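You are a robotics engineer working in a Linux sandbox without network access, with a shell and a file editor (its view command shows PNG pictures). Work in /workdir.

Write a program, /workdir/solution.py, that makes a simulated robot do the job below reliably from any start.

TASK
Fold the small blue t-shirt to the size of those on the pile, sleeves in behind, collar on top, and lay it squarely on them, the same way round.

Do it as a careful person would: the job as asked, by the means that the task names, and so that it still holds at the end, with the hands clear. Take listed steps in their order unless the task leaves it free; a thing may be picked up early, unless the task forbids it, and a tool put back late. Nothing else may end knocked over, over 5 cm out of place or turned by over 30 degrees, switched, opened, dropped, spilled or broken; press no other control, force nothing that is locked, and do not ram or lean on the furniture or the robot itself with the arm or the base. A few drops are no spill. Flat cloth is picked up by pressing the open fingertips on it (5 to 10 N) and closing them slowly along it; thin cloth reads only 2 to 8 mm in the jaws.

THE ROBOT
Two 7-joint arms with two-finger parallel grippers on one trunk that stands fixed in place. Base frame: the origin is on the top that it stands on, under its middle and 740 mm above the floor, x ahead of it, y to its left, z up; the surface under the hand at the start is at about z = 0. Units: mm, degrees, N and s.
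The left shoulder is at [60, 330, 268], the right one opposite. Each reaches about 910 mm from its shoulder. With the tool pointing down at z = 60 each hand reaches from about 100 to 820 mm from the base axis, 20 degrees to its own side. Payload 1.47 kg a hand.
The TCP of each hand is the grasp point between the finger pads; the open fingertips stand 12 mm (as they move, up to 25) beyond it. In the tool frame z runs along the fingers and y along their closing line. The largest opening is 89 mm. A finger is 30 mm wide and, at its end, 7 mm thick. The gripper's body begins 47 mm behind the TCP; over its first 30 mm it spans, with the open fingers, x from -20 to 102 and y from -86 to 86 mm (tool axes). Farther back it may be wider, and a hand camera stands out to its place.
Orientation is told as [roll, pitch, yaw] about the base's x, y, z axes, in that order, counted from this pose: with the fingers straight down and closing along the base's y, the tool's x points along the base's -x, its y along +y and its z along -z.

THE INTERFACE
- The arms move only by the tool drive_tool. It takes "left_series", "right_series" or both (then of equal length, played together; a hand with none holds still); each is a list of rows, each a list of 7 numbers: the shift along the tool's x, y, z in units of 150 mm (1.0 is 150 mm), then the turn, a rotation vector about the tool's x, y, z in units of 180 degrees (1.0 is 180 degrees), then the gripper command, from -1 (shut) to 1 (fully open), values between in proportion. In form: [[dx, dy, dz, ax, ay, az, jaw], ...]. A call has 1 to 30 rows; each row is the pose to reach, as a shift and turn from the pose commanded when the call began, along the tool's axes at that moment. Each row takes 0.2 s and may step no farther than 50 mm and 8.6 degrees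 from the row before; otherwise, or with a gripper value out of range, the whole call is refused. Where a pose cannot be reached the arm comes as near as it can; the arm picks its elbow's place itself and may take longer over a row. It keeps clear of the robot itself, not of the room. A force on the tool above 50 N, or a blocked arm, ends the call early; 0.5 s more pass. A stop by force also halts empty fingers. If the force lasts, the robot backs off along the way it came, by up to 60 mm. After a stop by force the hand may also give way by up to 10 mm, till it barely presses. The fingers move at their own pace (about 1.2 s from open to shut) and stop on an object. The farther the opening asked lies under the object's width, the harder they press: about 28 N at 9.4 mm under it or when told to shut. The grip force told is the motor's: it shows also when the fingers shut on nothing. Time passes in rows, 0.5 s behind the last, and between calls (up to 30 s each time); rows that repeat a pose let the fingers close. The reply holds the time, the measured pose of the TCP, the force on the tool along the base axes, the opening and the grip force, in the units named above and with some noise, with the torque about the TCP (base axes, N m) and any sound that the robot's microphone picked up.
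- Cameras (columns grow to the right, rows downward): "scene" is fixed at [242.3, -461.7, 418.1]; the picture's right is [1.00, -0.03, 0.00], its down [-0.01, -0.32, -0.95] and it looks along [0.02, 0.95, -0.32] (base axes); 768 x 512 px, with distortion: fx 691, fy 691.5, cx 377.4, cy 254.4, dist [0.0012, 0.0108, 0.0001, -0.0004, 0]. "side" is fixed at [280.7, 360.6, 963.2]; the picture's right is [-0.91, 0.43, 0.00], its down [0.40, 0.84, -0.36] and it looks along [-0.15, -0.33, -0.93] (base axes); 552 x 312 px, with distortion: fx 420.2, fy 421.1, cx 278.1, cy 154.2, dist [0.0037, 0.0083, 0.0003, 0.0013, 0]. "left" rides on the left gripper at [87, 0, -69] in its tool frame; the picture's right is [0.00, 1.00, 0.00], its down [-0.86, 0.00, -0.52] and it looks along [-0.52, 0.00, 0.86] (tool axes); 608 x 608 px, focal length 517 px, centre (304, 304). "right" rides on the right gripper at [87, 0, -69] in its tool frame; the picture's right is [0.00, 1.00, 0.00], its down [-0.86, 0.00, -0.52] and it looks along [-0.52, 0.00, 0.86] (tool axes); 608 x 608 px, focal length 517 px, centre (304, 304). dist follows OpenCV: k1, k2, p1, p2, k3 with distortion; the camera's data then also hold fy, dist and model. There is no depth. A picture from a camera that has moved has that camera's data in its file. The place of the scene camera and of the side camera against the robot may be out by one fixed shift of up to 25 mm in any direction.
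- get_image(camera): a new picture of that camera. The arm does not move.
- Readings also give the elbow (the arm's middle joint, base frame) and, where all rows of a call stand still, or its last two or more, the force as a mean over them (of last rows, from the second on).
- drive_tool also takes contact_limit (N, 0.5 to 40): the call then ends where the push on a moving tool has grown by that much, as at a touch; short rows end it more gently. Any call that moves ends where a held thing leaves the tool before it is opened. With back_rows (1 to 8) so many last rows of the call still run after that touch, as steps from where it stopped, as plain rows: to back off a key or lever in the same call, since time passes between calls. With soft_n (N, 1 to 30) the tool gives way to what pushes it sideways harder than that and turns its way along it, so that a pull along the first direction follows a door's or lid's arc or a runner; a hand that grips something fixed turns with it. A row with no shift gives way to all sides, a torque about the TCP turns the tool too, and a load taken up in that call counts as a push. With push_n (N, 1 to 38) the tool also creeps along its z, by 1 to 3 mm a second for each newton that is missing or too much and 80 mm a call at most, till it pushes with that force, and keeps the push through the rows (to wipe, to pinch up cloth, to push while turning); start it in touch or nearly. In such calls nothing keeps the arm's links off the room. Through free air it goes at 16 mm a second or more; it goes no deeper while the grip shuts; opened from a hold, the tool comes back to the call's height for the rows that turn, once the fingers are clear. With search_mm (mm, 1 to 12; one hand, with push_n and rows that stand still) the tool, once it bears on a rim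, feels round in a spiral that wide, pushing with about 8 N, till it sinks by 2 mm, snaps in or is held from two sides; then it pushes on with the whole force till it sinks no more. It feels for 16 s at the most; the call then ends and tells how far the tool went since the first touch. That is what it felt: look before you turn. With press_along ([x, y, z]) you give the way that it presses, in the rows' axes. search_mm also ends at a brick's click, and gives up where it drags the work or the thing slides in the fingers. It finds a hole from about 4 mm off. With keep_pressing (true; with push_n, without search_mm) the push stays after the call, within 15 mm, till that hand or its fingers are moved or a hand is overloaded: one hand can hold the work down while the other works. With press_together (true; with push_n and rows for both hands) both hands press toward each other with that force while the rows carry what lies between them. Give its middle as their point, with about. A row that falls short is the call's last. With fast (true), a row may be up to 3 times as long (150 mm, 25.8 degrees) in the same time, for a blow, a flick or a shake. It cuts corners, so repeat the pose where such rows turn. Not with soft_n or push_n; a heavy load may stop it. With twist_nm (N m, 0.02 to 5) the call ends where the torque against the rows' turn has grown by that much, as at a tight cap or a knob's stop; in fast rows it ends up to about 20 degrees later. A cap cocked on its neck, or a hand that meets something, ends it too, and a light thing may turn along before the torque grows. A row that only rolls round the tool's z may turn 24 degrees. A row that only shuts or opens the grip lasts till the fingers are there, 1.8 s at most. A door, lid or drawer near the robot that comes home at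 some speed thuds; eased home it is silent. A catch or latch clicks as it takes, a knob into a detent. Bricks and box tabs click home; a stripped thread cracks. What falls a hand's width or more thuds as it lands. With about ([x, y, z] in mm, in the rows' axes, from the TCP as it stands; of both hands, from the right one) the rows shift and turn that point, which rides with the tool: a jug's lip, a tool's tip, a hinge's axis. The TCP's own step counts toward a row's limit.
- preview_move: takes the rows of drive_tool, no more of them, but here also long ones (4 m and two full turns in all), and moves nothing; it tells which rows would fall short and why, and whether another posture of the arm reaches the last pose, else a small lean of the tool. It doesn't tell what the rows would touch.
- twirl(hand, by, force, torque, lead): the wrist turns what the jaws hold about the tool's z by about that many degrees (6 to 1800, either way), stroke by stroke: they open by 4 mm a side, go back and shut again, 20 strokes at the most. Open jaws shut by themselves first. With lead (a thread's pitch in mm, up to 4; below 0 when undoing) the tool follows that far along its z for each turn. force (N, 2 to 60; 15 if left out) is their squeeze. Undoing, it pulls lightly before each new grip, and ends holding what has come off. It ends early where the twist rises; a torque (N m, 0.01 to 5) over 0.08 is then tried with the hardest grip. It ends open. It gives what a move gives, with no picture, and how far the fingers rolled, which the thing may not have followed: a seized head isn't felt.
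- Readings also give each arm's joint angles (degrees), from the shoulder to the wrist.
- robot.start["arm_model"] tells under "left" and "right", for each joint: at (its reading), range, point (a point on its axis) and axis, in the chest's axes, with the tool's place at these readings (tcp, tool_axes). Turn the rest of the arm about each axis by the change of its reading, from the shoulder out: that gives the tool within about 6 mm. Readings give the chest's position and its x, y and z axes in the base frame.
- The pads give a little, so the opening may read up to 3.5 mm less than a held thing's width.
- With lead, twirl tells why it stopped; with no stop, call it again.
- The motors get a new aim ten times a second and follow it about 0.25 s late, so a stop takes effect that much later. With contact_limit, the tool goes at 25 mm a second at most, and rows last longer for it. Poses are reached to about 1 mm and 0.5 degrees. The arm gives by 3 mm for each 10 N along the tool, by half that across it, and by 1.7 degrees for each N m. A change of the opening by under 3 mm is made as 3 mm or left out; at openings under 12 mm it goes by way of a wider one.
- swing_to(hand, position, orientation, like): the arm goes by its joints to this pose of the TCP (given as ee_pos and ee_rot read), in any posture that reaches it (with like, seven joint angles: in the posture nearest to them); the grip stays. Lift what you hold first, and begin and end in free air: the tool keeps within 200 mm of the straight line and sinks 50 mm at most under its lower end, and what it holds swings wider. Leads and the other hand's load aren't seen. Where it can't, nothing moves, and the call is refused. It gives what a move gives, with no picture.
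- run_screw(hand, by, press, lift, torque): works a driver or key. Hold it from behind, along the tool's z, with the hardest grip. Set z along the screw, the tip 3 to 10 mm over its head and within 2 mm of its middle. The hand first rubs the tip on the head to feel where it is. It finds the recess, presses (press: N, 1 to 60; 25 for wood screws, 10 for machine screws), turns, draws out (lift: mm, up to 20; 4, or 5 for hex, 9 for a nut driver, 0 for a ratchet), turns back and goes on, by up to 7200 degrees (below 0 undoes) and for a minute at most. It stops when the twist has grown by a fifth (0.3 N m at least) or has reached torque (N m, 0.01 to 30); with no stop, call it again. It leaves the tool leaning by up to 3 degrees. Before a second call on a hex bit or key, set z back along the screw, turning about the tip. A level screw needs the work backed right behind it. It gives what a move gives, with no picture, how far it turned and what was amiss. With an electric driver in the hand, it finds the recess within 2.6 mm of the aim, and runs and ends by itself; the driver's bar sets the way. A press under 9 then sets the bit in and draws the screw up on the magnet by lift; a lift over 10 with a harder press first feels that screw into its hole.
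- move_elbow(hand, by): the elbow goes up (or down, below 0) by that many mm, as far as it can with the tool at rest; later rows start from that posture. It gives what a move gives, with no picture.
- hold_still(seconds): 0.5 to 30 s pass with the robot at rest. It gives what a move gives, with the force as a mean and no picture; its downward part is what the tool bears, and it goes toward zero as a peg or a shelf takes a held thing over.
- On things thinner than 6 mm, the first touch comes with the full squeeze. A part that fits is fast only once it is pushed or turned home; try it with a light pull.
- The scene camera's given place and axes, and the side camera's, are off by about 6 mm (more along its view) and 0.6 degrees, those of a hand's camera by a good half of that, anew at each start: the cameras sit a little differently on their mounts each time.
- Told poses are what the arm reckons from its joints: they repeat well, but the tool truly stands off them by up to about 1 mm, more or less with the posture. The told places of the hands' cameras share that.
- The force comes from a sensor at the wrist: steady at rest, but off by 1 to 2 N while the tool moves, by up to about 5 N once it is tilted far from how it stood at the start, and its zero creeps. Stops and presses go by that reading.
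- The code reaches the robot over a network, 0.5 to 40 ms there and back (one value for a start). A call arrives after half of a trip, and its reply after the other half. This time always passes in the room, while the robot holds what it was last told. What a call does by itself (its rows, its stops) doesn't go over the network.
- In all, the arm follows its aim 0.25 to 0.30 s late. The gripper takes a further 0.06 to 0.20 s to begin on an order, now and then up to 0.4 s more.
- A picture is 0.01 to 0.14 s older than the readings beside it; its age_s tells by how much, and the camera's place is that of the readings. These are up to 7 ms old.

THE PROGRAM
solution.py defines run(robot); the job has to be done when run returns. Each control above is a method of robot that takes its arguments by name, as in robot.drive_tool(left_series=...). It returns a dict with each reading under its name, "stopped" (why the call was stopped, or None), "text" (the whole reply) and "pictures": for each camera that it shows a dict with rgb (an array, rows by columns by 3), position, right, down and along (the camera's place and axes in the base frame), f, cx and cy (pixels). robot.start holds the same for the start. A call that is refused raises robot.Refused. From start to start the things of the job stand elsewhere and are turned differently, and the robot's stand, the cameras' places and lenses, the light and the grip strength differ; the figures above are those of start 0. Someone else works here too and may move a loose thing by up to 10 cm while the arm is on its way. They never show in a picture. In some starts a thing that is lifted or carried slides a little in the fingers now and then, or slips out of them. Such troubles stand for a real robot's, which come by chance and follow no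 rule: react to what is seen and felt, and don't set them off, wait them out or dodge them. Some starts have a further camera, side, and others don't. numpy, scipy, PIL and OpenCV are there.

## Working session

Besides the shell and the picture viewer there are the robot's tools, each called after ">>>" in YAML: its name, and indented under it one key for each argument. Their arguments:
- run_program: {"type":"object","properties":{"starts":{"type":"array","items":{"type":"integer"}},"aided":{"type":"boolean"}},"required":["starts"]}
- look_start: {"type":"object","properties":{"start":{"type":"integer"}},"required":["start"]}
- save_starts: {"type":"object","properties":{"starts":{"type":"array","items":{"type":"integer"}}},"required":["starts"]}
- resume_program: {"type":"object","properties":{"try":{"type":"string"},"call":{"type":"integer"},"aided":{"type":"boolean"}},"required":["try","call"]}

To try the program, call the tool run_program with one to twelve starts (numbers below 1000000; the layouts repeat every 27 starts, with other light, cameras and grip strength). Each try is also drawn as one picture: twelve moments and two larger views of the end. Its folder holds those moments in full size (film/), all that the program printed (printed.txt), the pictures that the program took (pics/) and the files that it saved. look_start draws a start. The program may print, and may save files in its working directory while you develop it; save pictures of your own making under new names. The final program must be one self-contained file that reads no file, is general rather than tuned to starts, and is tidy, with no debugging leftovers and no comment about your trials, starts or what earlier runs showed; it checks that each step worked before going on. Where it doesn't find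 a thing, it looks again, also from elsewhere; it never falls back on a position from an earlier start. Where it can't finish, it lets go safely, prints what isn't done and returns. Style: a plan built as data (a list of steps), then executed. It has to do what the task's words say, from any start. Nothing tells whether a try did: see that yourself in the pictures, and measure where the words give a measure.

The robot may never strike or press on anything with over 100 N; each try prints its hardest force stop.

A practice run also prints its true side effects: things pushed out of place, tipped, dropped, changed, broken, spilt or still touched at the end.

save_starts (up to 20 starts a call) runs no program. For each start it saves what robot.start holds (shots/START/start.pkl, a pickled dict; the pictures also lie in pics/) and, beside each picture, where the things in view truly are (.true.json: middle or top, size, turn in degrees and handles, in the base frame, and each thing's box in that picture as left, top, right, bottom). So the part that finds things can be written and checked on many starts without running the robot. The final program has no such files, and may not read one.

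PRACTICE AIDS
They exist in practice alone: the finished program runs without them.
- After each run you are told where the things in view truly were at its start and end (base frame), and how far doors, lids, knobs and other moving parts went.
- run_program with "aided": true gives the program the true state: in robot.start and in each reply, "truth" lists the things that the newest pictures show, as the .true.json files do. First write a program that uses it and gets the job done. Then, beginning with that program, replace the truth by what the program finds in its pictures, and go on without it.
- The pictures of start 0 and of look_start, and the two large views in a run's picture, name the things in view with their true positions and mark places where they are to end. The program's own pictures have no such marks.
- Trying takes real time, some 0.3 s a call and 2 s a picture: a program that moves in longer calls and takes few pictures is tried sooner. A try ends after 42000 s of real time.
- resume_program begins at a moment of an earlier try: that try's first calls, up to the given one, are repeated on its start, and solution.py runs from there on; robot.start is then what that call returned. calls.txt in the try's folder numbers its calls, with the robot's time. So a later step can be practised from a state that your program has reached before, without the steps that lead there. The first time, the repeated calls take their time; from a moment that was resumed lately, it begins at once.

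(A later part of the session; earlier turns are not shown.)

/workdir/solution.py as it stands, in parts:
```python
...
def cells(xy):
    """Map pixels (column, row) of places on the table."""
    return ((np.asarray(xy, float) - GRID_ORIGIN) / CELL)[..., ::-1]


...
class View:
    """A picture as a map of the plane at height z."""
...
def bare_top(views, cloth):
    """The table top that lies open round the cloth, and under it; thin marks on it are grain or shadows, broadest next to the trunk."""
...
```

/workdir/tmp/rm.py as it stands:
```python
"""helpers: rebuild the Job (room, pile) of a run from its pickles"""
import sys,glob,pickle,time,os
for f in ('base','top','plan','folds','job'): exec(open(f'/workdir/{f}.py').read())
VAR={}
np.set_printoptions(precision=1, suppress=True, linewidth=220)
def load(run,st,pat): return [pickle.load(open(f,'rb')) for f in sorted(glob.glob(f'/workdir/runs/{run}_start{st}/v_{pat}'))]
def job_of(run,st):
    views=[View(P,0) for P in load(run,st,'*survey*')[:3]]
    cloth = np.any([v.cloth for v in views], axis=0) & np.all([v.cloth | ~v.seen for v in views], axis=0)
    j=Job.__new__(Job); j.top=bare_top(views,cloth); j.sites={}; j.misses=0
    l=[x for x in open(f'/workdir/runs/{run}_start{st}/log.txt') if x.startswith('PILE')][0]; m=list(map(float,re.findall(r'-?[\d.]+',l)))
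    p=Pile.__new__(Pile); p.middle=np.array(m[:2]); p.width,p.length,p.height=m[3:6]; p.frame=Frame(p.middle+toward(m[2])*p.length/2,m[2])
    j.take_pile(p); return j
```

View /workdir/tmp/s.png

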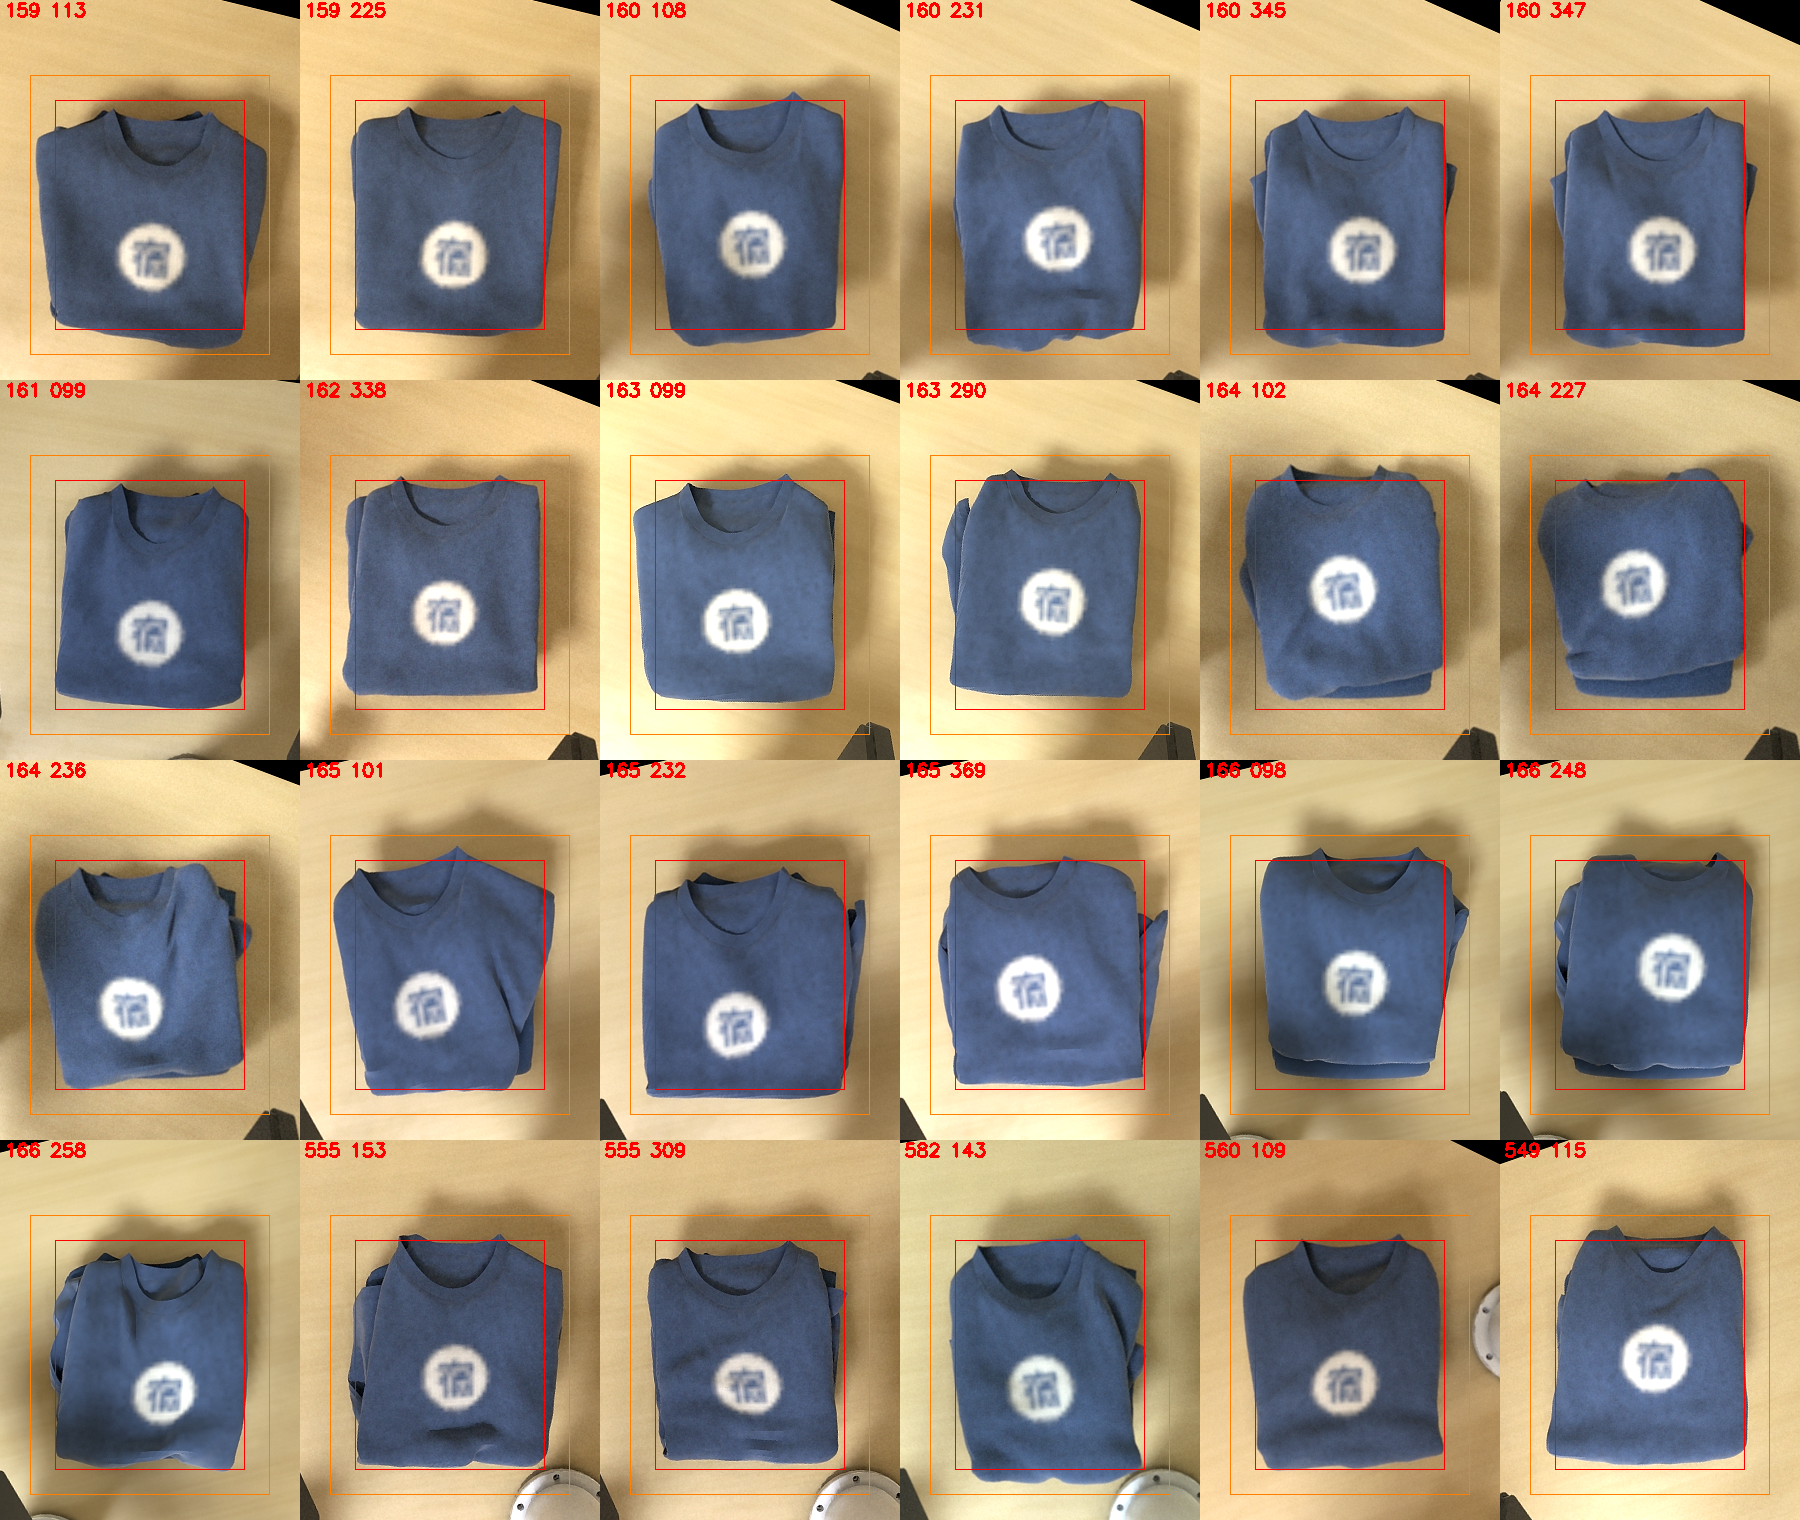

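```bash
cd /workdir && for s in 162 163 555; do echo "=== $s"; n=$(grep -n 'hand on the other arm' runs/023_start$s/log.txt | head -1 | cut -d: -f1); sed -n "$((n-19)),$((n+32))p" runs/023_start$s/log.txt | cut -c1-260; done
```

```text
=== 162
STEP keep the pile clear
STEP spread the shirt out face down
#10 [31s t=10.9] find_shirt n=4 l:[247 155 376.0] [0 31 180] F[-1.1, 0.2, 0.8] o89.0 g0.1 r:[310 -330 479.9] [-0 -0 180] F[0.3, 0.2, 0.1] o89.0 g0.1
#11 pic find_shirt left
STATE 33268 0.3 up False [380.2  30. ] -52 misfit 41.35 sleeves -54.0
SITE [541.2  54. ] -51 [-1.4  5.3 -2.5 -3.5]
TIPS [264.2 283.3] [375.2  45.6]
FIT -9 0.0 {'left': [[272, 265, 24, -68, 0, 0, 0], [373, 478, 33, -137, 0, 0, 30]], 'right': [[362, 64, 26, 125, 4, -6, 0], [175, 311, 42, 39, -27, 0, 30]]}
#12 [483s t=42.9] pinch n=6 l:[271 265 133.8] [0 0 112] F[-1.6, 1.0, 0.8] o41.6 g0.1 r:[360 66 135.6] [-0 -8 -55] F[1.1, -0.9, -1.4] o42.2 g0.0
#13 [520s t=44.6] gather n=3 l:[271 265 39.6] [-0 0 112] F[-0.2, 0.3, 0.4] o50.9 g0.0 r:[361 66 41.1] [-0 -7 -55] F[0.1, -0.4, -0.2] o50.6 g0.0
#14 [708s t=48.4] gather n=5 l:[274 264 27.1] [-0 0 112] F[0.6, -0.4, 4.5] o4.5 g24.9 r:[362 65 29.2] [-0 -7 -55] F[-0.9, -0.5, 6.1] o6.7 g14.6
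#15 [924s t=51.7] lay_out n=13 l:[522 255 483.1] [0 0 39] F[0.2, -0.1, -0.6] o4.5 g24.6 r:[342 115 487.5] [-1 13 -142] F[-0.6, 0.4, -0.2] o6.4 g13.3
#16 [1000s t=53.5] draw_taut n=9 l:[540 269 482.6] [0 0 38] F[-1.3, -1.1, -0.3] o4.5 g24.9 r:[323 101 487.7] [-1 13 -142] F[1.3, 1.8, -0.5] o6.4 g13.3
    STOP stopped in row 4 (right hand): the force on the tool changed by as much as was asked; the commanded pose now lies on the row's line, as far along as t
LAY 0 261 -1.1509619041459018
#17 [1212s t=58.6] put_down n=21 l:[393 448 33.8] [0 -0 39] F[-0.6, -0.8, 0.7] o3.8 g25.1 r:[195 285 37.9] [-8 -10 -140] F[0.9, 0.2, 0.7] o6.4 g13.9
#18 [1290s t=61.8] release n=6 l:[370 476 143.6] [-0 0 43] F[-0.1, 0.4, -0.6] o30.1 g0.0 r:[178 313 152.0] [-18 -21 -138] F[0.6, 0.1, 0.2] o30.4 g0.0
#19 [1293s t=63.1] come_free n=1 l:[352 459 173.4] [-0 0 43] F[-0.2, -0.1, 0.1] o30.1 g0.1 r:[197 328 182.5] [-18 -21 -138] F[0.4, -0.2, 0.0] o30.4 g0.1
#20 [1296s t=64.1] come_free n=2 l:[355 463 174.7] [-0 0 43] F[4.4, 4.5, 1.6] o30.1 g0.0 r:[192 327 180.9] [-18 -21 -138] F[-3.8, -4.9, -1.1] o30.4 g0.1
    STOP stopped in row 1 (left hand): the force on the tool changed by as much as was asked (hand on the other arm); the commanded pose now lies on the row's 
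HOOKED
#21 [1299s t=65.1] come_free n=2 l:[341 451 218.6] [-0 -0 43] F[-0.2, 0.1, -0.1] o30.1 g0.1 r:[199 329 197.0] [-18 -20 -138] F[0.8, 0.2, 0.1] o30.4 g0.0
    NOTE right hand out of reach, approached as far as the arm can: row 1 (row 1: the arm is stretched; short by 32.0 mm and 0.0 degrees)
#22 [1302s t=66.0] come_free n=1 l:[331 455 243.7] [-2 3 42] F[1.6, 6.4, -5.3] o30.1 g0.0 r:[199 358 224.1] [-21 -13 -139] F[-2.8, -7.2, 3.7] o30.4 g0.0
    STOP stopped in row 1 (left hand): the force on the tool passed its limit at 64 N (the readings are from after the stop) (hand on the other arm); the comma
    NOTE right hand out of reach, approached as far as the arm can: row 1 (row 1: the arm is stretched; short by 39.0 mm and 0.0 degrees)
#23 [1304s t=67.1] come_free n=2 l:[331 455 244.9] [-2 1 43] F[1.5, 2.0, -0.3] o30.1 g0.0 r:[198 354 224.1] [-20 -14 -138] F[-0.8, -2.0, 0.8] o30.4 g0.1
    STOP stopped in row 1 (right hand): the force on the tool changed by as much as was asked (hand on the other arm); the commanded pose now lies on the row's
HOOKED
#24 [1308s t=68.2] come_free n=2 l:[324 459 282.8] [-4 5 42] F[0.5, 0.9, 1.7] o30.1 g0.0 r:[201 385 263.3] [-23 -4 -140] F[0.2, -0.2, -0.6] o30.4 g0.1
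    STOP stopped in row 2 (right hand): the force on the tool passed its limit at 59 N (the readings are from after the stop) (hand on the other arm); the comm
    NOTE right hand out of reach, approached as far as the arm can: row 1 (row 1: the arm is stretched; short by 43.0 mm and 0.0 degrees)
#25 [1311s t=69.3] come_free n=1 l:[308 463 304.9] [-5 7 42] F[2.5, 5.2, -3.8] o30.1 g0.0 r:[192 402 292.0] [-24 1 -141] F[-2.4, -6.3, 2.6] o30.4 g0.0
    STOP stopped in row 1 (left hand): the force on the tool passed its limit at 64 N (the readings are from after the stop) (hand on the other arm); the comma
    NOTE right hand out of reach, approached as far as the arm can: row 1 (row 1: the arm is stretched; short by 36.0 mm and 0.0 degrees)
#26 [1317s t=71.8] come_free n=2 l:[353 487 306.1] [-5 6 43] F[-1.1, 0.1, 0.0] o30.1 g0.0 r:[146 371 288.2] [-24 -2 -140] F[0.4, 0.4, 0.6] o30.4 g0.0
PREVIEW left hand would fall short: row 1 (row 1: the arm would meet the other arm; short by 100.0 mm and 58.0 degrees; another posture of the arm reaches the last pose) / right hand would fall short: row 1 (ro
PREVIEW right hand would fall short: row 1, 2, 3 (row 1: the arm would meet the other arm; short by 368.0 mm and 23.0 degrees; another posture of the arm reaches the last pose)
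PREVIEW left hand would fall short: row 1 (row 1: the arm would meet the other arm; short by 100.0 mm and 58.0 degrees; another posture of the arm reaches the last pose) / right hand would fall short: row 1 (ro
PREVIEW right hand would fall short: row 1, 2, 3 (row 1: the arm would meet the other arm; short by 368.0 mm and 23.0 degrees; another posture of the arm reaches the last pose)
PREVIEW left hand would fall short: row 1 (row 1: the arm would meet the other arm; short by 100.0 mm and 58.0 degrees; another posture of the arm reaches the last pose) / right hand would fall short: row 1 (ro
PREVIEW left hand would fall short: row 1 (row 1: the arm would meet the other arm; short by 100.0 mm and 58.0 degrees; another posture of the arm reaches the last pose) / right hand would fall short: row 1 (ro
PREVIEW right hand would fall short: row 3, 4 (row 3: the arm would meet the other arm; short by 372.0 mm and 23.0 degrees; another posture of the arm reaches the last pose)
PREVIEW right hand would fall short: row 3, 4, 5 (row 3: the arm would meet the other arm; short by 372.0 mm and 23.0 degrees; another posture of the arm reaches the last pose)
PREVIEW right hand would fall short: row 1, 2 (row 1: the arm is stretched; short by 126.0 mm and 0.0 degrees; another posture of the arm reaches the last pose)
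PREVIEW left hand would fall short: row 2, 3, 4 (row 2: the arm would meet the other arm; short by 46.0 mm and 29.0 degrees; another posture of the arm reaches the last pose) / right hand would fall short: row 
GENTLY -65
#27 [1336s t=73.7] park n=30 l:[356 486 320.7] [-5 6 43] F[-0.3, 0.5, -0.2] o30.1 g0.1 r:[238 371 305.3] [-24 -2 -140] F[-0.1, 0.2, 0.1] o30.4 g0.1
    NOTE right hand out of reach, approached as far as the arm can: row 4 (row 4: the arm is stretched; short by 32.0 mm and 0.0 degrees)
SETBACK spread the shirt out face down row 1 steps farther than a row can; nothing moved Traceback (most recent call last):
  File "solution.py", line 1568, in run
    complete(job, step, arguments, attempts)
=== 163
#121 [5970s t=255.1] come_free n=2 l:[188 126 177.6] [-10 -8 96] F[0.5, -0.9, 0.1] o30.0 g0.1 r:[216 -119 172.8] [0 -0 95] F[-0.3, 0.3, 0.3] o30.4 g0.1
#122 [5975s t=256.6] park n=4 l:[310 330 480.1] [0 0 -180] F[0.4, -1.0, 0.6] o88.7 g0.0 r:[310 -330 479.6] [-0 -0 180] F[-0.4, -0.1, 0.7] o88.7 g0.1
#123 [5979s t=257.8] straighten n=0 l:[310 330 479.7] [-0 -0 -180] F[0.7, -0.8, 0.2] o88.7 g0.0 r:[311 -330 479.4] [-0 -0 180] F[-0.6, -0.1, 0.4] o88.7 g0.1
#124 [5983s t=259.2] find_shirt n=4 l:[310 330 479.8] [-0 -0 -180] F[0.8, -0.7, 0.2] o88.7 g0.1 r:[363 22 575.7] [0 31 180] F[-0.1, 0.7, 0.3] o88.7 g0.1
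#125 pic find_shirt right
STATE 25564 0.27 up True [ 275.3 -109.3] -49 misfit 50.44 sleeves -94.0
HEM 0 False [298.4 -42.8] [193.6 119. ]
FIT 8 0.0 {'left': [[212, 96, 24, -57, 0, 0, 0], [192, 132, 36, -85, 0, 13, 30]], 'right': [[304, -22, 27, -57, -8, 13, 0], [221, -129, 38, -85, -13, 0, 30]]}
#126 [5991s t=261.2] pinch n=5 l:[210 98 133.1] [-0 -1 123] F[0.5, -0.7, 0.1] o42.0 g0.1 r:[307 -27 137.3] [0 -15 123] F[0.0, -0.2, 0.2] o41.6 g0.0
#127 [6031s t=262.4] gather n=3 l:[212 98 35.4] [0 -0 123] F[0.3, 0.0, 3.7] o42.4 g0.2 r:[306 -24 38.0] [0 -15 123] F[-0.2, 0.4, 0.9] o41.6 g0.0
#128 [6395s t=268.7] gather n=5 l:[213 98 35.3] [0 0 123] F[0.2, -0.3, 5.9] o6.1 g10.8 r:[305 -22 29.0] [-0 -15 123] F[-0.2, 0.2, 3.3] o3.6 g24.1
#129 [6565s t=271.9] lay_out n=13 l:[456 97 486.9] [-13 1 95] F[0.8, -0.5, -0.1] o4.8 g23.9 r:[476 -50 486.4] [-1 -13 95] F[0.3, 0.4, 0.4] o3.6 g24.1
#130 [6612s t=273.2] draw_taut n=9 l:[455 105 486.5] [-13 1 95] F[0.9, -2.3, -0.6] o4.8 g23.9 r:[477 -59 487.2] [-1 -13 95] F[-0.2, 1.5, 0.2] o3.6 g24.1
    STOP stopped in row 2 (right hand): the force on the tool changed by as much as was asked; the commanded pose now lies on the row's line, as far along as t
LAY 0 152 4.0
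#131 [6755s t=277.7] put_down n=20 l:[235 86 34.9] [-0 0 95] F[2.4, -1.6, 4.9] o4.8 g23.8 r:[250 -74 37.7] [8 -10 95] F[-0.3, 0.9, 0.6] o3.6 g23.7
#132 [6882s t=280.7] release n=5 l:[197 83 141.5] [-0 -0 95] F[0.8, -0.8, 0.0] o29.6 g0.1 r:[214 -78 147.5] [8 -10 95] F[-0.2, 0.0, 0.9] o29.6 g0.1
#133 [6884s t=281.5] come_free n=1 l:[200 62 168.3] [-0 0 95] F[-0.7, 10.4, -3.3] o29.6 g0.0 r:[213 -55 178.2] [8 -11 94] F[1.7, -10.7, 3.5] o29.6 g0.1
#134 [6888s t=282.7] come_free n=2 l:[200 65 171.0] [-0 -0 95] F[0.7, -1.1, -1.3] o29.6 g0.1 r:[213 -58 179.7] [8 -10 95] F[-0.1, 0.6, 2.3] o29.6 g0.0
    STOP stopped in row 1 (left hand): the force on the tool changed by as much as was asked (hand on the other arm); the commanded pose now lies on the row's 
HOOKED
#135 [6891s t=283.8] come_free n=2 l:[202 60 226.6] [0 3 96] F[0.8, 0.2, -1.5] o29.6 g0.1 r:[215 -52 238.5] [9 -14 93] F[-0.8, 0.2, -1.6] o29.6 g0.0
    STOP stopped in row 2 (right hand): the force on the tool passed its limit at 66 N (the readings are from after the stop) (hand on the other arm); the comm
#136 [6894s t=284.7] come_free n=1 l:[206 56 243.0] [1 5 96] F[1.2, -0.4, 0.7] o29.6 g0.0 r:[218 -48 259.2] [10 -16 93] F[-0.1, 0.1, 0.7] o29.6 g0.1
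    STOP stopped in row 1 (left hand): the force on the tool passed its limit at 62 N (the readings are from after the stop) (hand on the other arm); the comma
#137 [6903s t=287.3] come_free n=2 l:[199 106 243.0] [1 4 96] F[0.8, -0.7, 0.3] o29.6 g0.1 r:[223 -97 259.2] [10 -16 92] F[-0.1, 0.1, 0.5] o29.6 g0.2
#138 [6909s t=289.0] park n=5 l:[309 326 485.3] [-1 -0 -180] F[0.8, -0.7, 0.3] o88.3 g0.1 r:[307 -327 484.4] [1 0 179] F[-0.2, 0.1, 0.5] o88.3 g0.0
#139 [6913s t=290.3] straighten n=0 l:[309 326 484.8] [-1 -0 -180] F[0.7, -0.7, 0.2] o88.3 g0.2 r:[311 -330 479.6] [0 -0 180] F[-0.3, 0.1, 0.5] o88.3 g0.1
#140 [6918s t=291.8] find_shirt n=4 l:[309 326 484.8] [-1 -0 -180] F[0.7, -0.6, 0.1] o88.3 g0.1 r:[362 22 576.6] [0 31 180] F[0.2, 0.8, 0.2] o88.3 g0.1
#141 pic find_shirt right
STATE 59824 0.31 down False [497.1 104.3] 14 misfit 26.49 sleeves -46.0
TIPS [483.3 137.8] [225.6 -81.6]
FIT 8 0.0 {'left': [[463, 137, 24, 2, 0, 0, 0], [192, 132, 36, 95, 0, 13, 30]], 'right': [[235, -64, 24, 62, 0, 0, 0], [221, -129, 38, 95, -13, 0, 30]]}
#142 [6927s t=293.8] pinch n=5 l:[463 140 134.6] [-1 -0 -178] F[1.2, -1.0, 0.3] o42.0 g0.0 r:[234 -64 134.7] [0 0 -118] F[0.0, -0.5, 0.4] o41.6 g0.0
#143 [6940s t=294.9] gather n=3 l:[461 142 39.0] [-1 -0 -178] F[0.7, -0.9, 0.2] o50.4 g0.0 r:[234 -63 39.6] [0 0 -118] F[-0.5, 0.3, 0.5] o49.6 g0.1
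#144 [7144s t=301.3] gather n=5 l:[463 142 28.5] [-1 0 -178] F[0.9, -1.4, 6.0] o5.1 g4.6 r:[235 -63 28.7] [0 0 -118] F[-1.2, -0.8, 5.9] o2.9 g23.2
#145 [7242s t=304.7] lay_out n=14 l:[456 180 485.8] [-0 0 -85] F[0.9, -1.1, -0.3] o4.8 g3.4 r:[483 -124 485.3] [-0 0 -85] F[-0.5, 0.3, 0.2] o2.9 g24.4
#146 [7330s t=307.2] draw_taut n=5 l:[452 227 485.7] [-0 0 -85] F[0.9, -1.2, 0.1] o4.8 g3.1 r:[487 -173 485.2] [-0 0 -85] F[-0.4, 0.5, 0.2] o2.9 g24.1
LAY 0 400 0.4646663499599981
#147 [7479s t=312.7] put_down n=21 l:[221 197 39.0] [2 27 -84] F[0.8, -0.6, 0.7] o4.8 g3.1 r:[257 -182 38.4] [-3 -27 -84] F[-0.4, 0.2, 1.2] o2.9 g23.9
#148 [7527s t=315.0] release n=5 l:[186 193 148.8] [2 27 -84] F[0.7, -0.3, 0.2] o29.6 g0.0 r:[221 -185 147.8] [-3 -27 -84] F[-0.8, 0.2, 0.7] o30.0 g0.0
#149 [7531s t=316.5] come_free n=1 l:[188 168 178.5] [2 27 -84] F[0.5, -0.7, 0.2] o29.6 g0.1 r:[219 -160 178.1] [-3 -27 -84] F[-0.8, 0.2, 0.3] o30.0 g0.0
#150 [7537s t=319.1] come_free n=2 l:[183 218 178.1] [2 27 -84] F[0.7, -0.8, -0.1] o29.6 g0.0 r:[223 -210 177.5] [-3 -27 -84] F[-0.8, 0.1, 0.5] o30.0 g0.1
#151 [7542s t=320.7] park n=5 l:[310 330 479.3] [-0 -0 -180] F[0.5, -0.6, 0.4] o88.7 g0.1 r:[310 -331 479.8] [-0 -0 180] F[-0.3, 0.1, 0.6] o88.7 g0.1
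#152 [7546s t=322.4] straighten n=0 l:[310 330 479.7] [0 -0 180] F[1.0, -0.8, 0.3] o88.7 g0.2 r:[310 -331 480.1] [0 -0 180] F[-0.5, 0.0, 0.4] o88.7 g0.0
#153 [7550s t=324.0] find_shirt n=4 l:[309 331 479.8] [0 0 -180] F[1.0, -0.8, 0.3] o88.7 g0.1 r:[365 21 575.5] [0 31 -180] F[0.4, 0.6, 0.0] o88.7 g0.0
#154 pic find_shirt right
#155 [7555s t=325.2] find_shirt n=2 l:[309 330 479.8] [0 -0 -180] F[0.6, -0.9, 0.1] o88.7 g0.1 r:[261 -100 575.6] [-0 31 -180] F[-0.3, 0.1, -0.2] o88.7 g0.0
#156 pic find_shirt right
STATE 68732 0.36 up False [489.4  -4.9] -11 misfit 26.37 sleeves 0.0
HEM 0 False [475.7  16.6] [365.4 171.8]
FIT 8 0.0 {'left': [[367, 147, 24, 125, 0, 0, 0], [192, 132, 36, 95, 0, 13, 30]], 'right': [[454, 27, 24, -55, 0, 0, 0], [221, -129, 38, -85, -13, 0, 30]]}
=== 555
#60 [3348s t=181.8] park n=6 l:[310 330 480.2] [0 0 180] F[0.2, -0.2, -0.7] o88.9 g0.0 r:[309 -330 478.7] [0 0 180] F[-0.7, -0.8, -0.2] o88.5 g0.0
#61 [3351s t=183.4] straighten n=0 l:[311 330 480.3] [0 0 180] F[0.0, 0.0, -0.7] o88.9 g0.1 r:[309 -330 479.0] [0 -0 180] F[-0.2, -0.2, -0.3] o88.9 g0.2
#62 [3355s t=184.5] straighten n=0 l:[311 330 480.2] [0 0 180] F[0.2, -0.1, -0.7] o88.9 g0.0 r:[310 -330 479.4] [0 -0 -180] F[-0.4, 0.2, -0.1] o88.9 g0.3
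#63 [3358s t=185.7] find_shirt n=3 l:[265 65 575.4] [-0 31 180] F[0.5, 0.3, -0.4] o88.9 g0.1 r:[310 -330 480.8] [-0 0 -180] F[-0.3, 0.0, -0.3] o88.9 g0.1
#64 pic find_shirt left
STATE 117336 0.36 down False [54.9 82.2] 168 misfit 1.75 sleeves 4.0
HEM 0 False [214.9 263.9] [28.4 52.9]
FIT -13 0.0 {'left': [[213, 253, 28, -131, -20, -22, 0], [41, 150, 37, -75, 0, 13, 30]], 'right': [[51, 69, 27, 49, -10, -11, 0], [110, -103, 33, 105, 0, 0, 30]]}
#65 [3374s t=189.1] pinch n=7 l:[218 261 138.2] [0 30 49] F[0.3, -0.1, -1.2] o41.6 g0.0 r:[55 75 138.6] [-0 -15 -131] F[-0.9, 0.2, -0.6] o41.6 g0.1
#66 [3401s t=190.6] gather n=3 l:[215 257 38.3] [0 30 49] F[0.4, -0.1, -1.4] o41.6 g0.1 r:[54 74 38.4] [-0 -15 -132] F[-0.1, -0.2, -0.3] o41.6 g0.1
#67 [3478s t=193.1] gather n=5 l:[215 254 30.5] [-0 30 49] F[1.9, -1.0, 5.9] o3.1 g21.5 r:[53 72 29.3] [0 -15 -132] F[0.7, -1.8, 8.2] o2.4 g21.8
#68 [3597s t=196.6] lay_out n=14 l:[302 208 485.2] [0 0 105] F[0.5, 0.0, -0.8] o2.8 g21.8 r:[364 -22 485.3] [-0 0 -75] F[0.1, -0.2, -0.4] o2.4 g22.2
#69 [3642s t=198.4] draw_taut n=5 l:[298 228 485.3] [0 0 105] F[0.8, -1.6, -0.8] o2.8 g22.2 r:[369 -41 484.8] [-0 0 -75] F[-0.3, 1.4, -0.4] o2.4 g21.8
    STOP stopped in row 4 (right hand): the force on the tool changed by as much as was asked; the commanded pose now lies on the row's line, as far along as t
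LAY 0 270 -2.8738640999782064
#70 [3772s t=203.3] put_down n=21 l:[90 169 43.5] [41 -10 102] F[1.2, -1.3, -1.3] o2.8 g21.8 r:[147 -92 35.8] [-3 -13 -74] F[-0.3, 1.4, -0.5] o2.4 g22.1
#71 [3843s t=206.2] release n=10 l:[40 153 145.9] [-4 -12 106] F[0.2, -0.1, -0.4] o30.1 g0.0 r:[112 -101 145.5] [-3 -13 -74] F[-0.5, -0.4, -0.6] o30.4 g0.0
#72 [3847s t=207.0] come_free n=1 l:[45 137 174.6] [-4 -10 105] F[-9.8, 33.6, 6.7] o30.1 g0.0 r:[107 -89 168.2] [-3 -13 -74] F[10.3, -34.1, -7.9] o30.4 g0.0
#73 [3852s t=208.3] come_free n=2 l:[44 137 179.7] [-3 -10 105] F[0.7, 0.2, -0.4] o30.1 g0.2 r:[107 -89 172.9] [-3 -13 -74] F[-0.3, 0.0, -0.2] o30.4 g0.0
    STOP stopped in row 1 (left hand): the force on the tool changed by as much as was asked (hand on the other arm); the commanded pose now lies on the row's 
HOOKED
#74 [3855s t=209.5] come_free n=2 l:[48 117 265.0] [-3 -3 105] F[0.6, 0.0, -1.4] o30.1 g0.2 r:[102 -74 244.6] [-3 -11 -74] F[-1.1, 0.2, -0.6] o30.4 g0.0
    STOP stopped in row 2 (right hand): the force on the tool passed its limit at 66 N (the readings are from after the stop) (hand on the other arm); the comm
#75 [3858s t=210.4] come_free n=1 l:[52 102 295.7] [-4 0 105] F[0.1, 0.1, -0.3] o30.1 g0.0 r:[99 -66 261.3] [-3 -9 -74] F[-0.2, 0.1, 0.3] o30.4 g0.0
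    STOP stopped in row 1 (left hand): the force on the tool passed its limit at 55 N (the readings are from after the stop) (hand on the other arm); the comma
#76 [3866s t=213.0] come_free n=2 l:[38 150 296.5] [-3 -1 105] F[0.6, -0.3, -0.4] o30.1 g0.1 r:[113 -115 261.4] [-3 -10 -74] F[-0.1, -0.1, -0.6] o30.4 g0.1
#77 [3874s t=215.4] park n=5 l:[312 326 481.4] [-1 -1 -180] F[0.3, -0.2, -0.6] o88.9 g0.1 r:[309 -326 486.9] [1 1 -180] F[0.1, 0.0, -0.4] o88.5 g0.1
#78 [3878s t=216.9] straighten n=0 l:[311 330 479.6] [0 -0 180] F[0.2, -0.2, -0.6] o88.9 g0.0 r:[309 -326 486.9] [1 1 -180] F[-0.1, 0.0, -0.4] o88.5 g0.1
#79 [3888s t=220.9] straighten n=0 l:[311 330 479.8] [0 -0 180] F[0.1, -0.3, -0.5] o88.9 g0.1 r:[310 -330 480.5] [0 0 180] F[0.0, -0.3, -0.5] o88.5 g0.0
#80 [3892s t=222.2] find_shirt n=3 l:[261 77 576.2] [-0 31 -180] F[0.6, -0.2, -0.1] o88.9 g0.0 r:[310 -330 479.3] [0 -0 -180] F[0.2, 0.0, -0.3] o88.5 g0.0
#81 pic find_shirt left
STATE 130976 0.62 down False [507.9 135.2] 15 misfit 0.6 sleeves 30.0
MERIT -9 {1: np.float64(14.361933327532668), -1: np.float64(13.091346740722656)} [-9.  14.3  2.3]
STEP draw the sleeves out
FRAME [507.9 135.2] 14.7 L [131. 187. 189. 157. 155. 153. 153. 153.] R [143. 177. 183. 149. 149. 153. 153. 155.] top [15.  7. -3.  9. 11. 11.  9. 21. 31.] bottom [427. 429. 429. 431. 431. 431. 433. 431. 431.]
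CUFFS {1: array([187., 114.]), -1: array([185., 126.])}
FIT 22 0.0 {'left': [[352, 280, 24, 15, 0, 0, 0], [339, 314, 37, 15, 0, 0, 30]], 'right': [[431, -69, 24, 15, 0, 0, 0], [441, -106, 37, 15, 0, 0, 30]]}
#82 [3900s t=224.4] pinch n=5 l:[352 280 134.1] [0 -0 -165] F[0.3, -0.1, -0.4] o42.0 g0.1 r:[430 -68 134.4] [-0 -0 -165] F[0.0, -0.1, -0.1] o42.3 g0.0
#83 [3914s t=225.7] gather n=3 l:[352 280 35.7] [0 0 -165] F[0.3, 0.0, -0.3] o42.0 g0.1 r:[429 -68 34.6] [-0 0 -165] F[0.0, 0.1, -0.2] o42.3 g0.0
#84 [4005s t=228.1] gather n=5 l:[354 280 28.5] [0 0 -165] F[0.3, -1.6, 6.2] o5.2 g22.0 r:[431 -66 28.7] [-0 0 -165] F[0.1, 1.7, 5.5] o3.5 g22.4
#85 [4076s t=229.7] draw_sleeves n=1 l:[352 274 36.2] [0 0 -166] F[0.4, -0.2, -0.6] o4.9 g21.7 r:[428 -64 35.2] [0 -0 -165] F[-0.2, -0.1, 0.1] o3.5 g22.0
#86 [4120s t=230.8] draw_sleeves n=7 l:[352 277 36.0] [0 0 -166] F[0.4, -0.1, -0.6] o4.9 g21.7 r:[430 -68 34.8] [0 -0 -165] F[0.0, 0.0, -0.2] o3.5 g21.4
    STOP stopped in row 3 (right hand): the force on the tool changed by as much as was asked; the commanded pose now lies on the row's line, as far along as t
#87 [4152s t=232.3] release n=5 l:[346 290 147.9] [-0 0 -165] F[0.6, -0.1, -0.2] o30.1 g0.1 r:[431 -82 146.7] [-0 0 -165] F[-0.2, 0.3, -0.7] o29.7 g0.1
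#88 [4157s t=233.9] park n=5 l:[310 329 480.8] [0 0 180] F[0.2, 0.0, -0.5] o88.5 g0.1 r:[308 -330 479.6] [0 0 -180] F[-0.3, 0.3, -0.2] o88.9 g0.0
#89 [4162s t=235.3] find_shirt n=3 l:[262 78 576.1] [-0 31 180] F[-0.1, 0.2, 0.0] o88.9 g0.1 r:[308 -330 479.4] [0 0 -180] F[-0.1, 0.0, -0.1] o88.9 g0.1
#90 pic find_shirt left
FRAME [500.1 135.4] 14.7 L [147. 191. 201. 157. 157. 157. 155. 153.] R [161. 187. 191. 155. 153. 155. 155.  61.] top [15.  5. -1.  9. 11. 13.  7. 17. 29.] bottom [419. 421. 421. 423. 423. 423. 423. 423. 423.]
CUFFS {1: array([193., 106.]), -1: array([183.,  86.])}
STEP fold one side and its sleeve in
FRAME [500.1 135.4] 14.7 L [147. 191. 201. 157. 157. 157. 155. 153.] R [161. 187. 191. 155. 153. 155. 155.  61.] top [15.  5. -1.  9. 11. 13.  7. 17. 29.] bottom [419. 421. 421. 423. 423. 423. 423. 423. 423.]
SIDE -1 crease 84 cuff [183.  86.] corner [154. 417.]
```

```bash
cd /workdir && s=166; n=$(grep -n 'passed its limit' runs/023_start$s/log.txt | head -1 | cut -d: -f1); sed -n "$((n-32)),$((n+14))p" runs/023_start$s/log.txt | cut -c1-300; ls runs/023_start166 | head -80 | tr '\n' ' '
```

```text
STATE 105328 0.42 down False [622.5 -57.8] -12 misfit 11.03 sleeves -6.0
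SITE [167. -30.] 180 [25.  16.8 25.  21.2]
HEM 180 False [ 480.6 -227.9] [625.   34.9]
FIT 25 0.0 {'left': [[620, 14, 24, 61, 0, 0, 0], [603, 104, 33, 90, 0, 0, 30]], 'right': [[503, -216, 24, 61, 0, 0, 0], [603, -164, 33, 90, 0, 0, 30]]}
#153 [7973s t=357.2] pinch n=6 l:[621 14 137.2] [0 -0 -119] F[0.3, -0.3, 0.0] o41.6 g0.0 r:[502 -215 134.5] [-0 -0 -119] F[-0.1, 0.6, 0.0] o42.5 g0.0
#154 [7996s t=359.1] gather n=3 l:[620 13 36.4] [-0 -0 -119] F[0.4, -0.1, 0.1] o41.6 g0.0 r:[503 -217 35.7] [-0 -0 -119] F[0.0, 0.5, 0.0] o42.5 g0.0
#155 [8074s t=362.5] gather n=5 l:[620 12 28.9] [0 -0 -119] F[-0.7, 0.5, 6.1] o4.0 g28.2 r:[504 -217 26.9] [0 -0 -119] F[-0.8, 0.3, 5.7] o2.9 g28.0
#156 [8143s t=365.7] lay_out n=13 l:[336 97 483.4] [0 0 -90] F[0.7, -0.2, -0.6] o4.0 g28.6 r:[336 -159 485.0] [-0 -0 -90] F[-0.1, 0.7, -0.7] o2.9 g27.9
#157 [8175s t=367.5] draw_taut n=4 l:[336 116 484.3] [0 0 -90] F[0.2, -2.0, 0.3] o3.6 g28.2 r:[338 -179 484.7] [-0 0 -90] F[-0.2, 2.1, -0.6] o2.9 g28.1
    STOP stopped in row 4 (right hand): the force on the tool changed by as much as was asked; the commanded pose now lies on the row's line, as far along as t
LAY 0 287 21.75
#158 [8299s t=372.9] put_down n=20 l:[566 116 32.8] [0 0 -90] F[-0.1, -1.4, 0.8] o4.0 g28.0 r:[568 -174 33.5] [0 0 -90] F[-0.1, 1.6, -0.1] o2.9 g28.5
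#159 [8339s t=375.5] release n=6 l:[597 116 146.6] [13 0 -90] F[0.3, 0.0, 0.2] o30.1 g0.1 r:[603 -174 144.0] [0 0 -90] F[0.1, 0.5, -0.4] o30.1 g0.0
#160 [8341s t=376.4] come_free n=1 l:[597 91 175.7] [13 0 -90] F[0.2, -0.3, 0.2] o30.1 g0.0 r:[603 -149 173.7] [0 0 -90] F[0.0, 0.7, 0.0] o30.1 g0.0
#161 [8347s t=379.0] come_free n=2 l:[597 141 177.0] [13 0 -90] F[0.4, -0.1, 0.4] o30.1 g0.1 r:[603 -199 173.8] [0 0 -90] F[0.0, 0.7, 0.0] o30.1 g0.2
#162 [8352s t=381.4] park n=5 l:[310 331 480.1] [-0 0 -180] F[0.5, -0.2, 0.3] o88.4 g0.0 r:[310 -331 479.9] [0 0 -180] F[0.0, 0.5, -0.3] o88.7 g0.1
#163 [8355s t=382.9] find_shirt n=4 l:[310 331 480.1] [-0 0 -180] F[0.0, 0.0, 0.3] o88.4 g0.1 r:[362 -31 575.7] [0 31 -180] F[-0.3, 0.6, 0.0] o88.7 g0.0
#164 pic find_shirt right
STATE 134276 0.62 down False [609.   33.4] 13 misfit 0.92 sleeves 46.0
MERIT 8 {1: np.float64(-6.5269757299316495), -1: np.float64(25.0)} [  8.2 -56.   23. ]
STEP draw the sleeves out
FRAME [609.   33.4] 12.9 L [161. 185. 201. 153. 153. 155. 151.  93.] R [165. 235. 207. 155. 155. 153. 153. 151.] top [25. 15.  9. 13. 13.  9.  5. -7.  5.] bottom [425. 425. 423. 423. 423. 423. 421. 421. 421.]
CUFFS {1: array([187., 108.]), -1: array([227., 116.])}
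NOWAY -22 inf
FRAME [609.   33.4] 12.9 L [161. 185. 201. 153. 153. 155. 151.  93.] R [165. 235. 207. 155. 155. 153. 153. 151.] top [25. 15.  9. 13. 13.  9.  5. -7.  5.] bottom [425. 425. 423. 423. 423. 423. 421. 421. 421.]
CUFFS {1: array([187., 108.]), -1: array([227., 116.])}
STEP fold one side and its sleeve in
FRAME [609.   33.4] 12.9 L [161. 185. 201. 153. 153. 155. 151.  93.] R [165. 235. 207. 155. 155. 153. 153. 151.] top [25. 15.  9. 13. 13.  9.  5. -7.  5.] bottom [425. 425. 423. 423. 423. 423. 421. 421. 421.]
SIDE 1 crease 85 cuff [187. 108.] corner [151. 415.]
FIT -3 0.0 {'left': [[463, 185, 25, 13, 2, 1, 0], [485, -8, 40, 13, 0, 0, 30]], 'right': [[192, 86, 24, 13, 0, 0, 0], [205, -59, 38, 13, 0, 0, 30]]}
#165 [8366s t=386.5] pinch n=5 l:[461 187 134.0] [-0 2 -167] F[0.4, 0.0, 0.1] o41.9 g0.0 r:[193 85 133.2] [0 0 -167] F[0.1, 0.3, -0.2] o42.5 g0.1
#166 [8373s t=387.7] gather n=3 l:[462 187 74.1] [-0 2 -167] F[-0.3, -0.6, 2.2] o41.9 g0.0 r:[191 87 71.9] [1 0 -167] F[0.3, 0.9, 0.1] o41.9 g0.0
    STOP stopped in row 3 (left hand): the force on the tool passed its limit at 50 N (the readings are from after the stop); the commanded pose is now the mea
SETBACK fold one side and its sleeve in stopped in row 3 (left hand): the force on the tool passed its limit at 50 N (the readings are from after the stop); the commanded pose is now the measured one 
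Could not fold one side and its sleeve in: stopped in row 3 (left hand): the force on the tool passed its limit at 50 N (the readings are from after the stop); the commanded pose is now the measured one.
#167 [8391s t=389.1] let_go n=1 l:[463 184 52.4] [0 3 -167] F[-1.7, -0.6, 8.3] o29.2 g19.6 r:[193 86 50.4] [0 -0 -167] F[-0.2, 0.3, -0.1] o0.0 g23.0
#168 [8421s t=391.1] let_go n=1 l:[463 184 54.1] [0 3 -167] F[-0.5, 0.5, 4.0] o44.5 g0.3 r:[193 86 50.4] [0 -0 -167] F[-0.1, 0.4, 0.1] o42.5 g0.1
#169 [8428s t=392.6] let_go n=4 l:[463 184 199.7] [-0 3 -167] F[0.6, 0.0, 0.0] o41.6 g0.1 r:[193 86 201.8] [-0 0 -167] F[0.1, 0.4, -0.3] o42.5 g0.1
#170 [8433s t=394.4] park n=6 l:[310 330 478.9] [0 0 -180] F[0.2, -0.3, 0.2] o88.7 g0.0 r:[310 -330 481.1] [-0 0 180] F[0.3, 0.4, -0.7] o88.7 g0.1
STEP keep the pile clear
STEP spread the shirt out face down
#171 [8437s t=395.9] find_shirt n=4 l:[310 330 479.0] [0 0 -180] F[0.5, 0.0, 0.3] o88.7 g0.0 r:[346 -19 376.5] [0 31 180] F[0.6, 0.8, -0.3] o88.7 g0.1
#172 pic find_shirt right
#173 [8442s t=397.2] find_shirt n=3 l:[310 330 478.9] [0 -0 -180] F[0.1, -0.2, 0.1] o88.7 g0.0 r:[295 -97 576.7] [-0 31 180] F[0.1, 0.3, -0.2] o88.7 g0.0
#174 pic find_shirt right
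STATE 134496 0.64 down False [607.1  36.3] 13 misfit 1.0 sleeves 44.0
HEM 0 False [176.8  89. ] [ 228.2 -205.9]
calls.txt film film.png log.txt pics printed.txt solution.py v_002_survey_left.pkl v_003_survey_right.pkl v_005_survey_left.pkl v_007_find_pile_right.pkl v_009_find_pile_right.pkl v_011_find_shirt_right.pkl v_023_find_shirt_right.pkl v_036_find_shirt_right.pkl v_045_find_shirt_right.pkl v_054_find_shirt_right.pkl v_062_find_shirt_right.pkl v_072_find_shirt_right.pkl v_074_find_shirt_right.pkl v_083_find_shirt_right.pkl v_085_find_pile_right.pkl v_092_stack_scene.pkl v_098_settle_right.pkl v_099_settle_scene.pkl v_109_find_pile_right.pkl v_111_find_shirt_right.pkl v_125_find_shirt_right.pkl v_139_find_shirt_right.pkl v_152_find_shirt_right.pkl v_164_find_shirt_right.pkl v_172_find_shirt_right.pkl v_174_find_shirt_right.pkl v_186_find_shirt_right.pkl v_195_find_shirt_right.pkl v_204_find_shirt_right.pkl v_212_find_shirt_right.pkl v_222_find_shirt_right.pkl v_224_find_shirt_right.pkl v_233_find_shirt_right.pkl v_235_find_pile_right.pkl v_242_stack_scene.pkl v_248_settle_right.pkl v_249_settle_scene.pkl v_258_settle_right.pkl v_259_settle_scene.pkl 
```

```bash
cd /workdir && cat tmp/maps.py; cat > tmp/v1.py <<'E'
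import pickle,sys,cv2,numpy as np
exec(open('/workdir/solution.py').read().split('VARIANTS = {}')[0])
d='runs/023_start166/'
ims=[]
P=[pickle.load(open(d+n,'rb')) for n in ('v_002_survey_left.pkl','v_003_survey_right.pkl','v_005_survey_left.pkl')]
views=[View(p,0) for p in P]
cloth = np.any([v.cloth for v in views], axis=0) & np.all([v.cloth | ~v.seen for v in views], axis=0)
top=bare_top(views,cloth)
for v in (views[0],views[2],View(pickle.load(open(d+'v_164_find_shirt_right.pkl','rb')),0)):
    im=(v.rgb*v.seen[...,None]).astype(np.uint8).copy()
    cs=cv2.findContours(top.astype(np.uint8),cv2.RETR_LIST,cv2.CHAIN_APPROX_NONE)[0]
    cv2.drawContours(im,cs,-1,(255,0,0),1)
    cv2.circle(im,tuple(cells((462,187)).astype(int).tolist()),3,(0,255,0),-1)
    ims.append(cv2.resize(im[::-1,::-1][:, 150:600],None,fx=1.4,fy=1.4))
cv2.imwrite('tmp/s.png',np.hstack(ims)[...,::-1])
E
rm -f tmp/s.png; python3 tmp/v1.py
```

```text
exec(open('/workdir/tmp/rm.py').read())
ims=[]
for a in sys.argv[1:]:
    run,st=a.split(':'); views=[View(P,0) for P in load(run,st,'*survey*')[:3]]
    j=job_of(run,st); R=j.room
    im=np.stack([merged(views,[np.ones(GRID_SHAPE,bool)]*3)]*3,-1)*np.choose(np.argmin([np.where(v.seen, norm(GRID - v.eye[:2]), 1e6) for v in views],0)[...,None],[v.rgb for v in views]); im=im.astype(np.uint8).copy()
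    cv2.drawContours(im,cv2.findContours(j.top.astype(np.uint8),cv2.RETR_LIST,cv2.CHAIN_APPROX_NONE)[0],-1,(255,0,0),2)
    im=np.ascontiguousarray(im[::-1,::-1][30:,60:860]); cv2.putText(im,a,(5,20),0,0.7,(255,255,0),2); ims.append(cv2.resize(im,None,fx=0.75,fy=0.75,interpolation=cv2.INTER_AREA))
while len(ims)%3: ims.append(ims[0]*0)
cv2.imwrite('/workdir/tmp/s.png',np.vstack([np.hstack(ims[i:i+3]) for i in range(0,len(ims),3)])[...,::-1])
```

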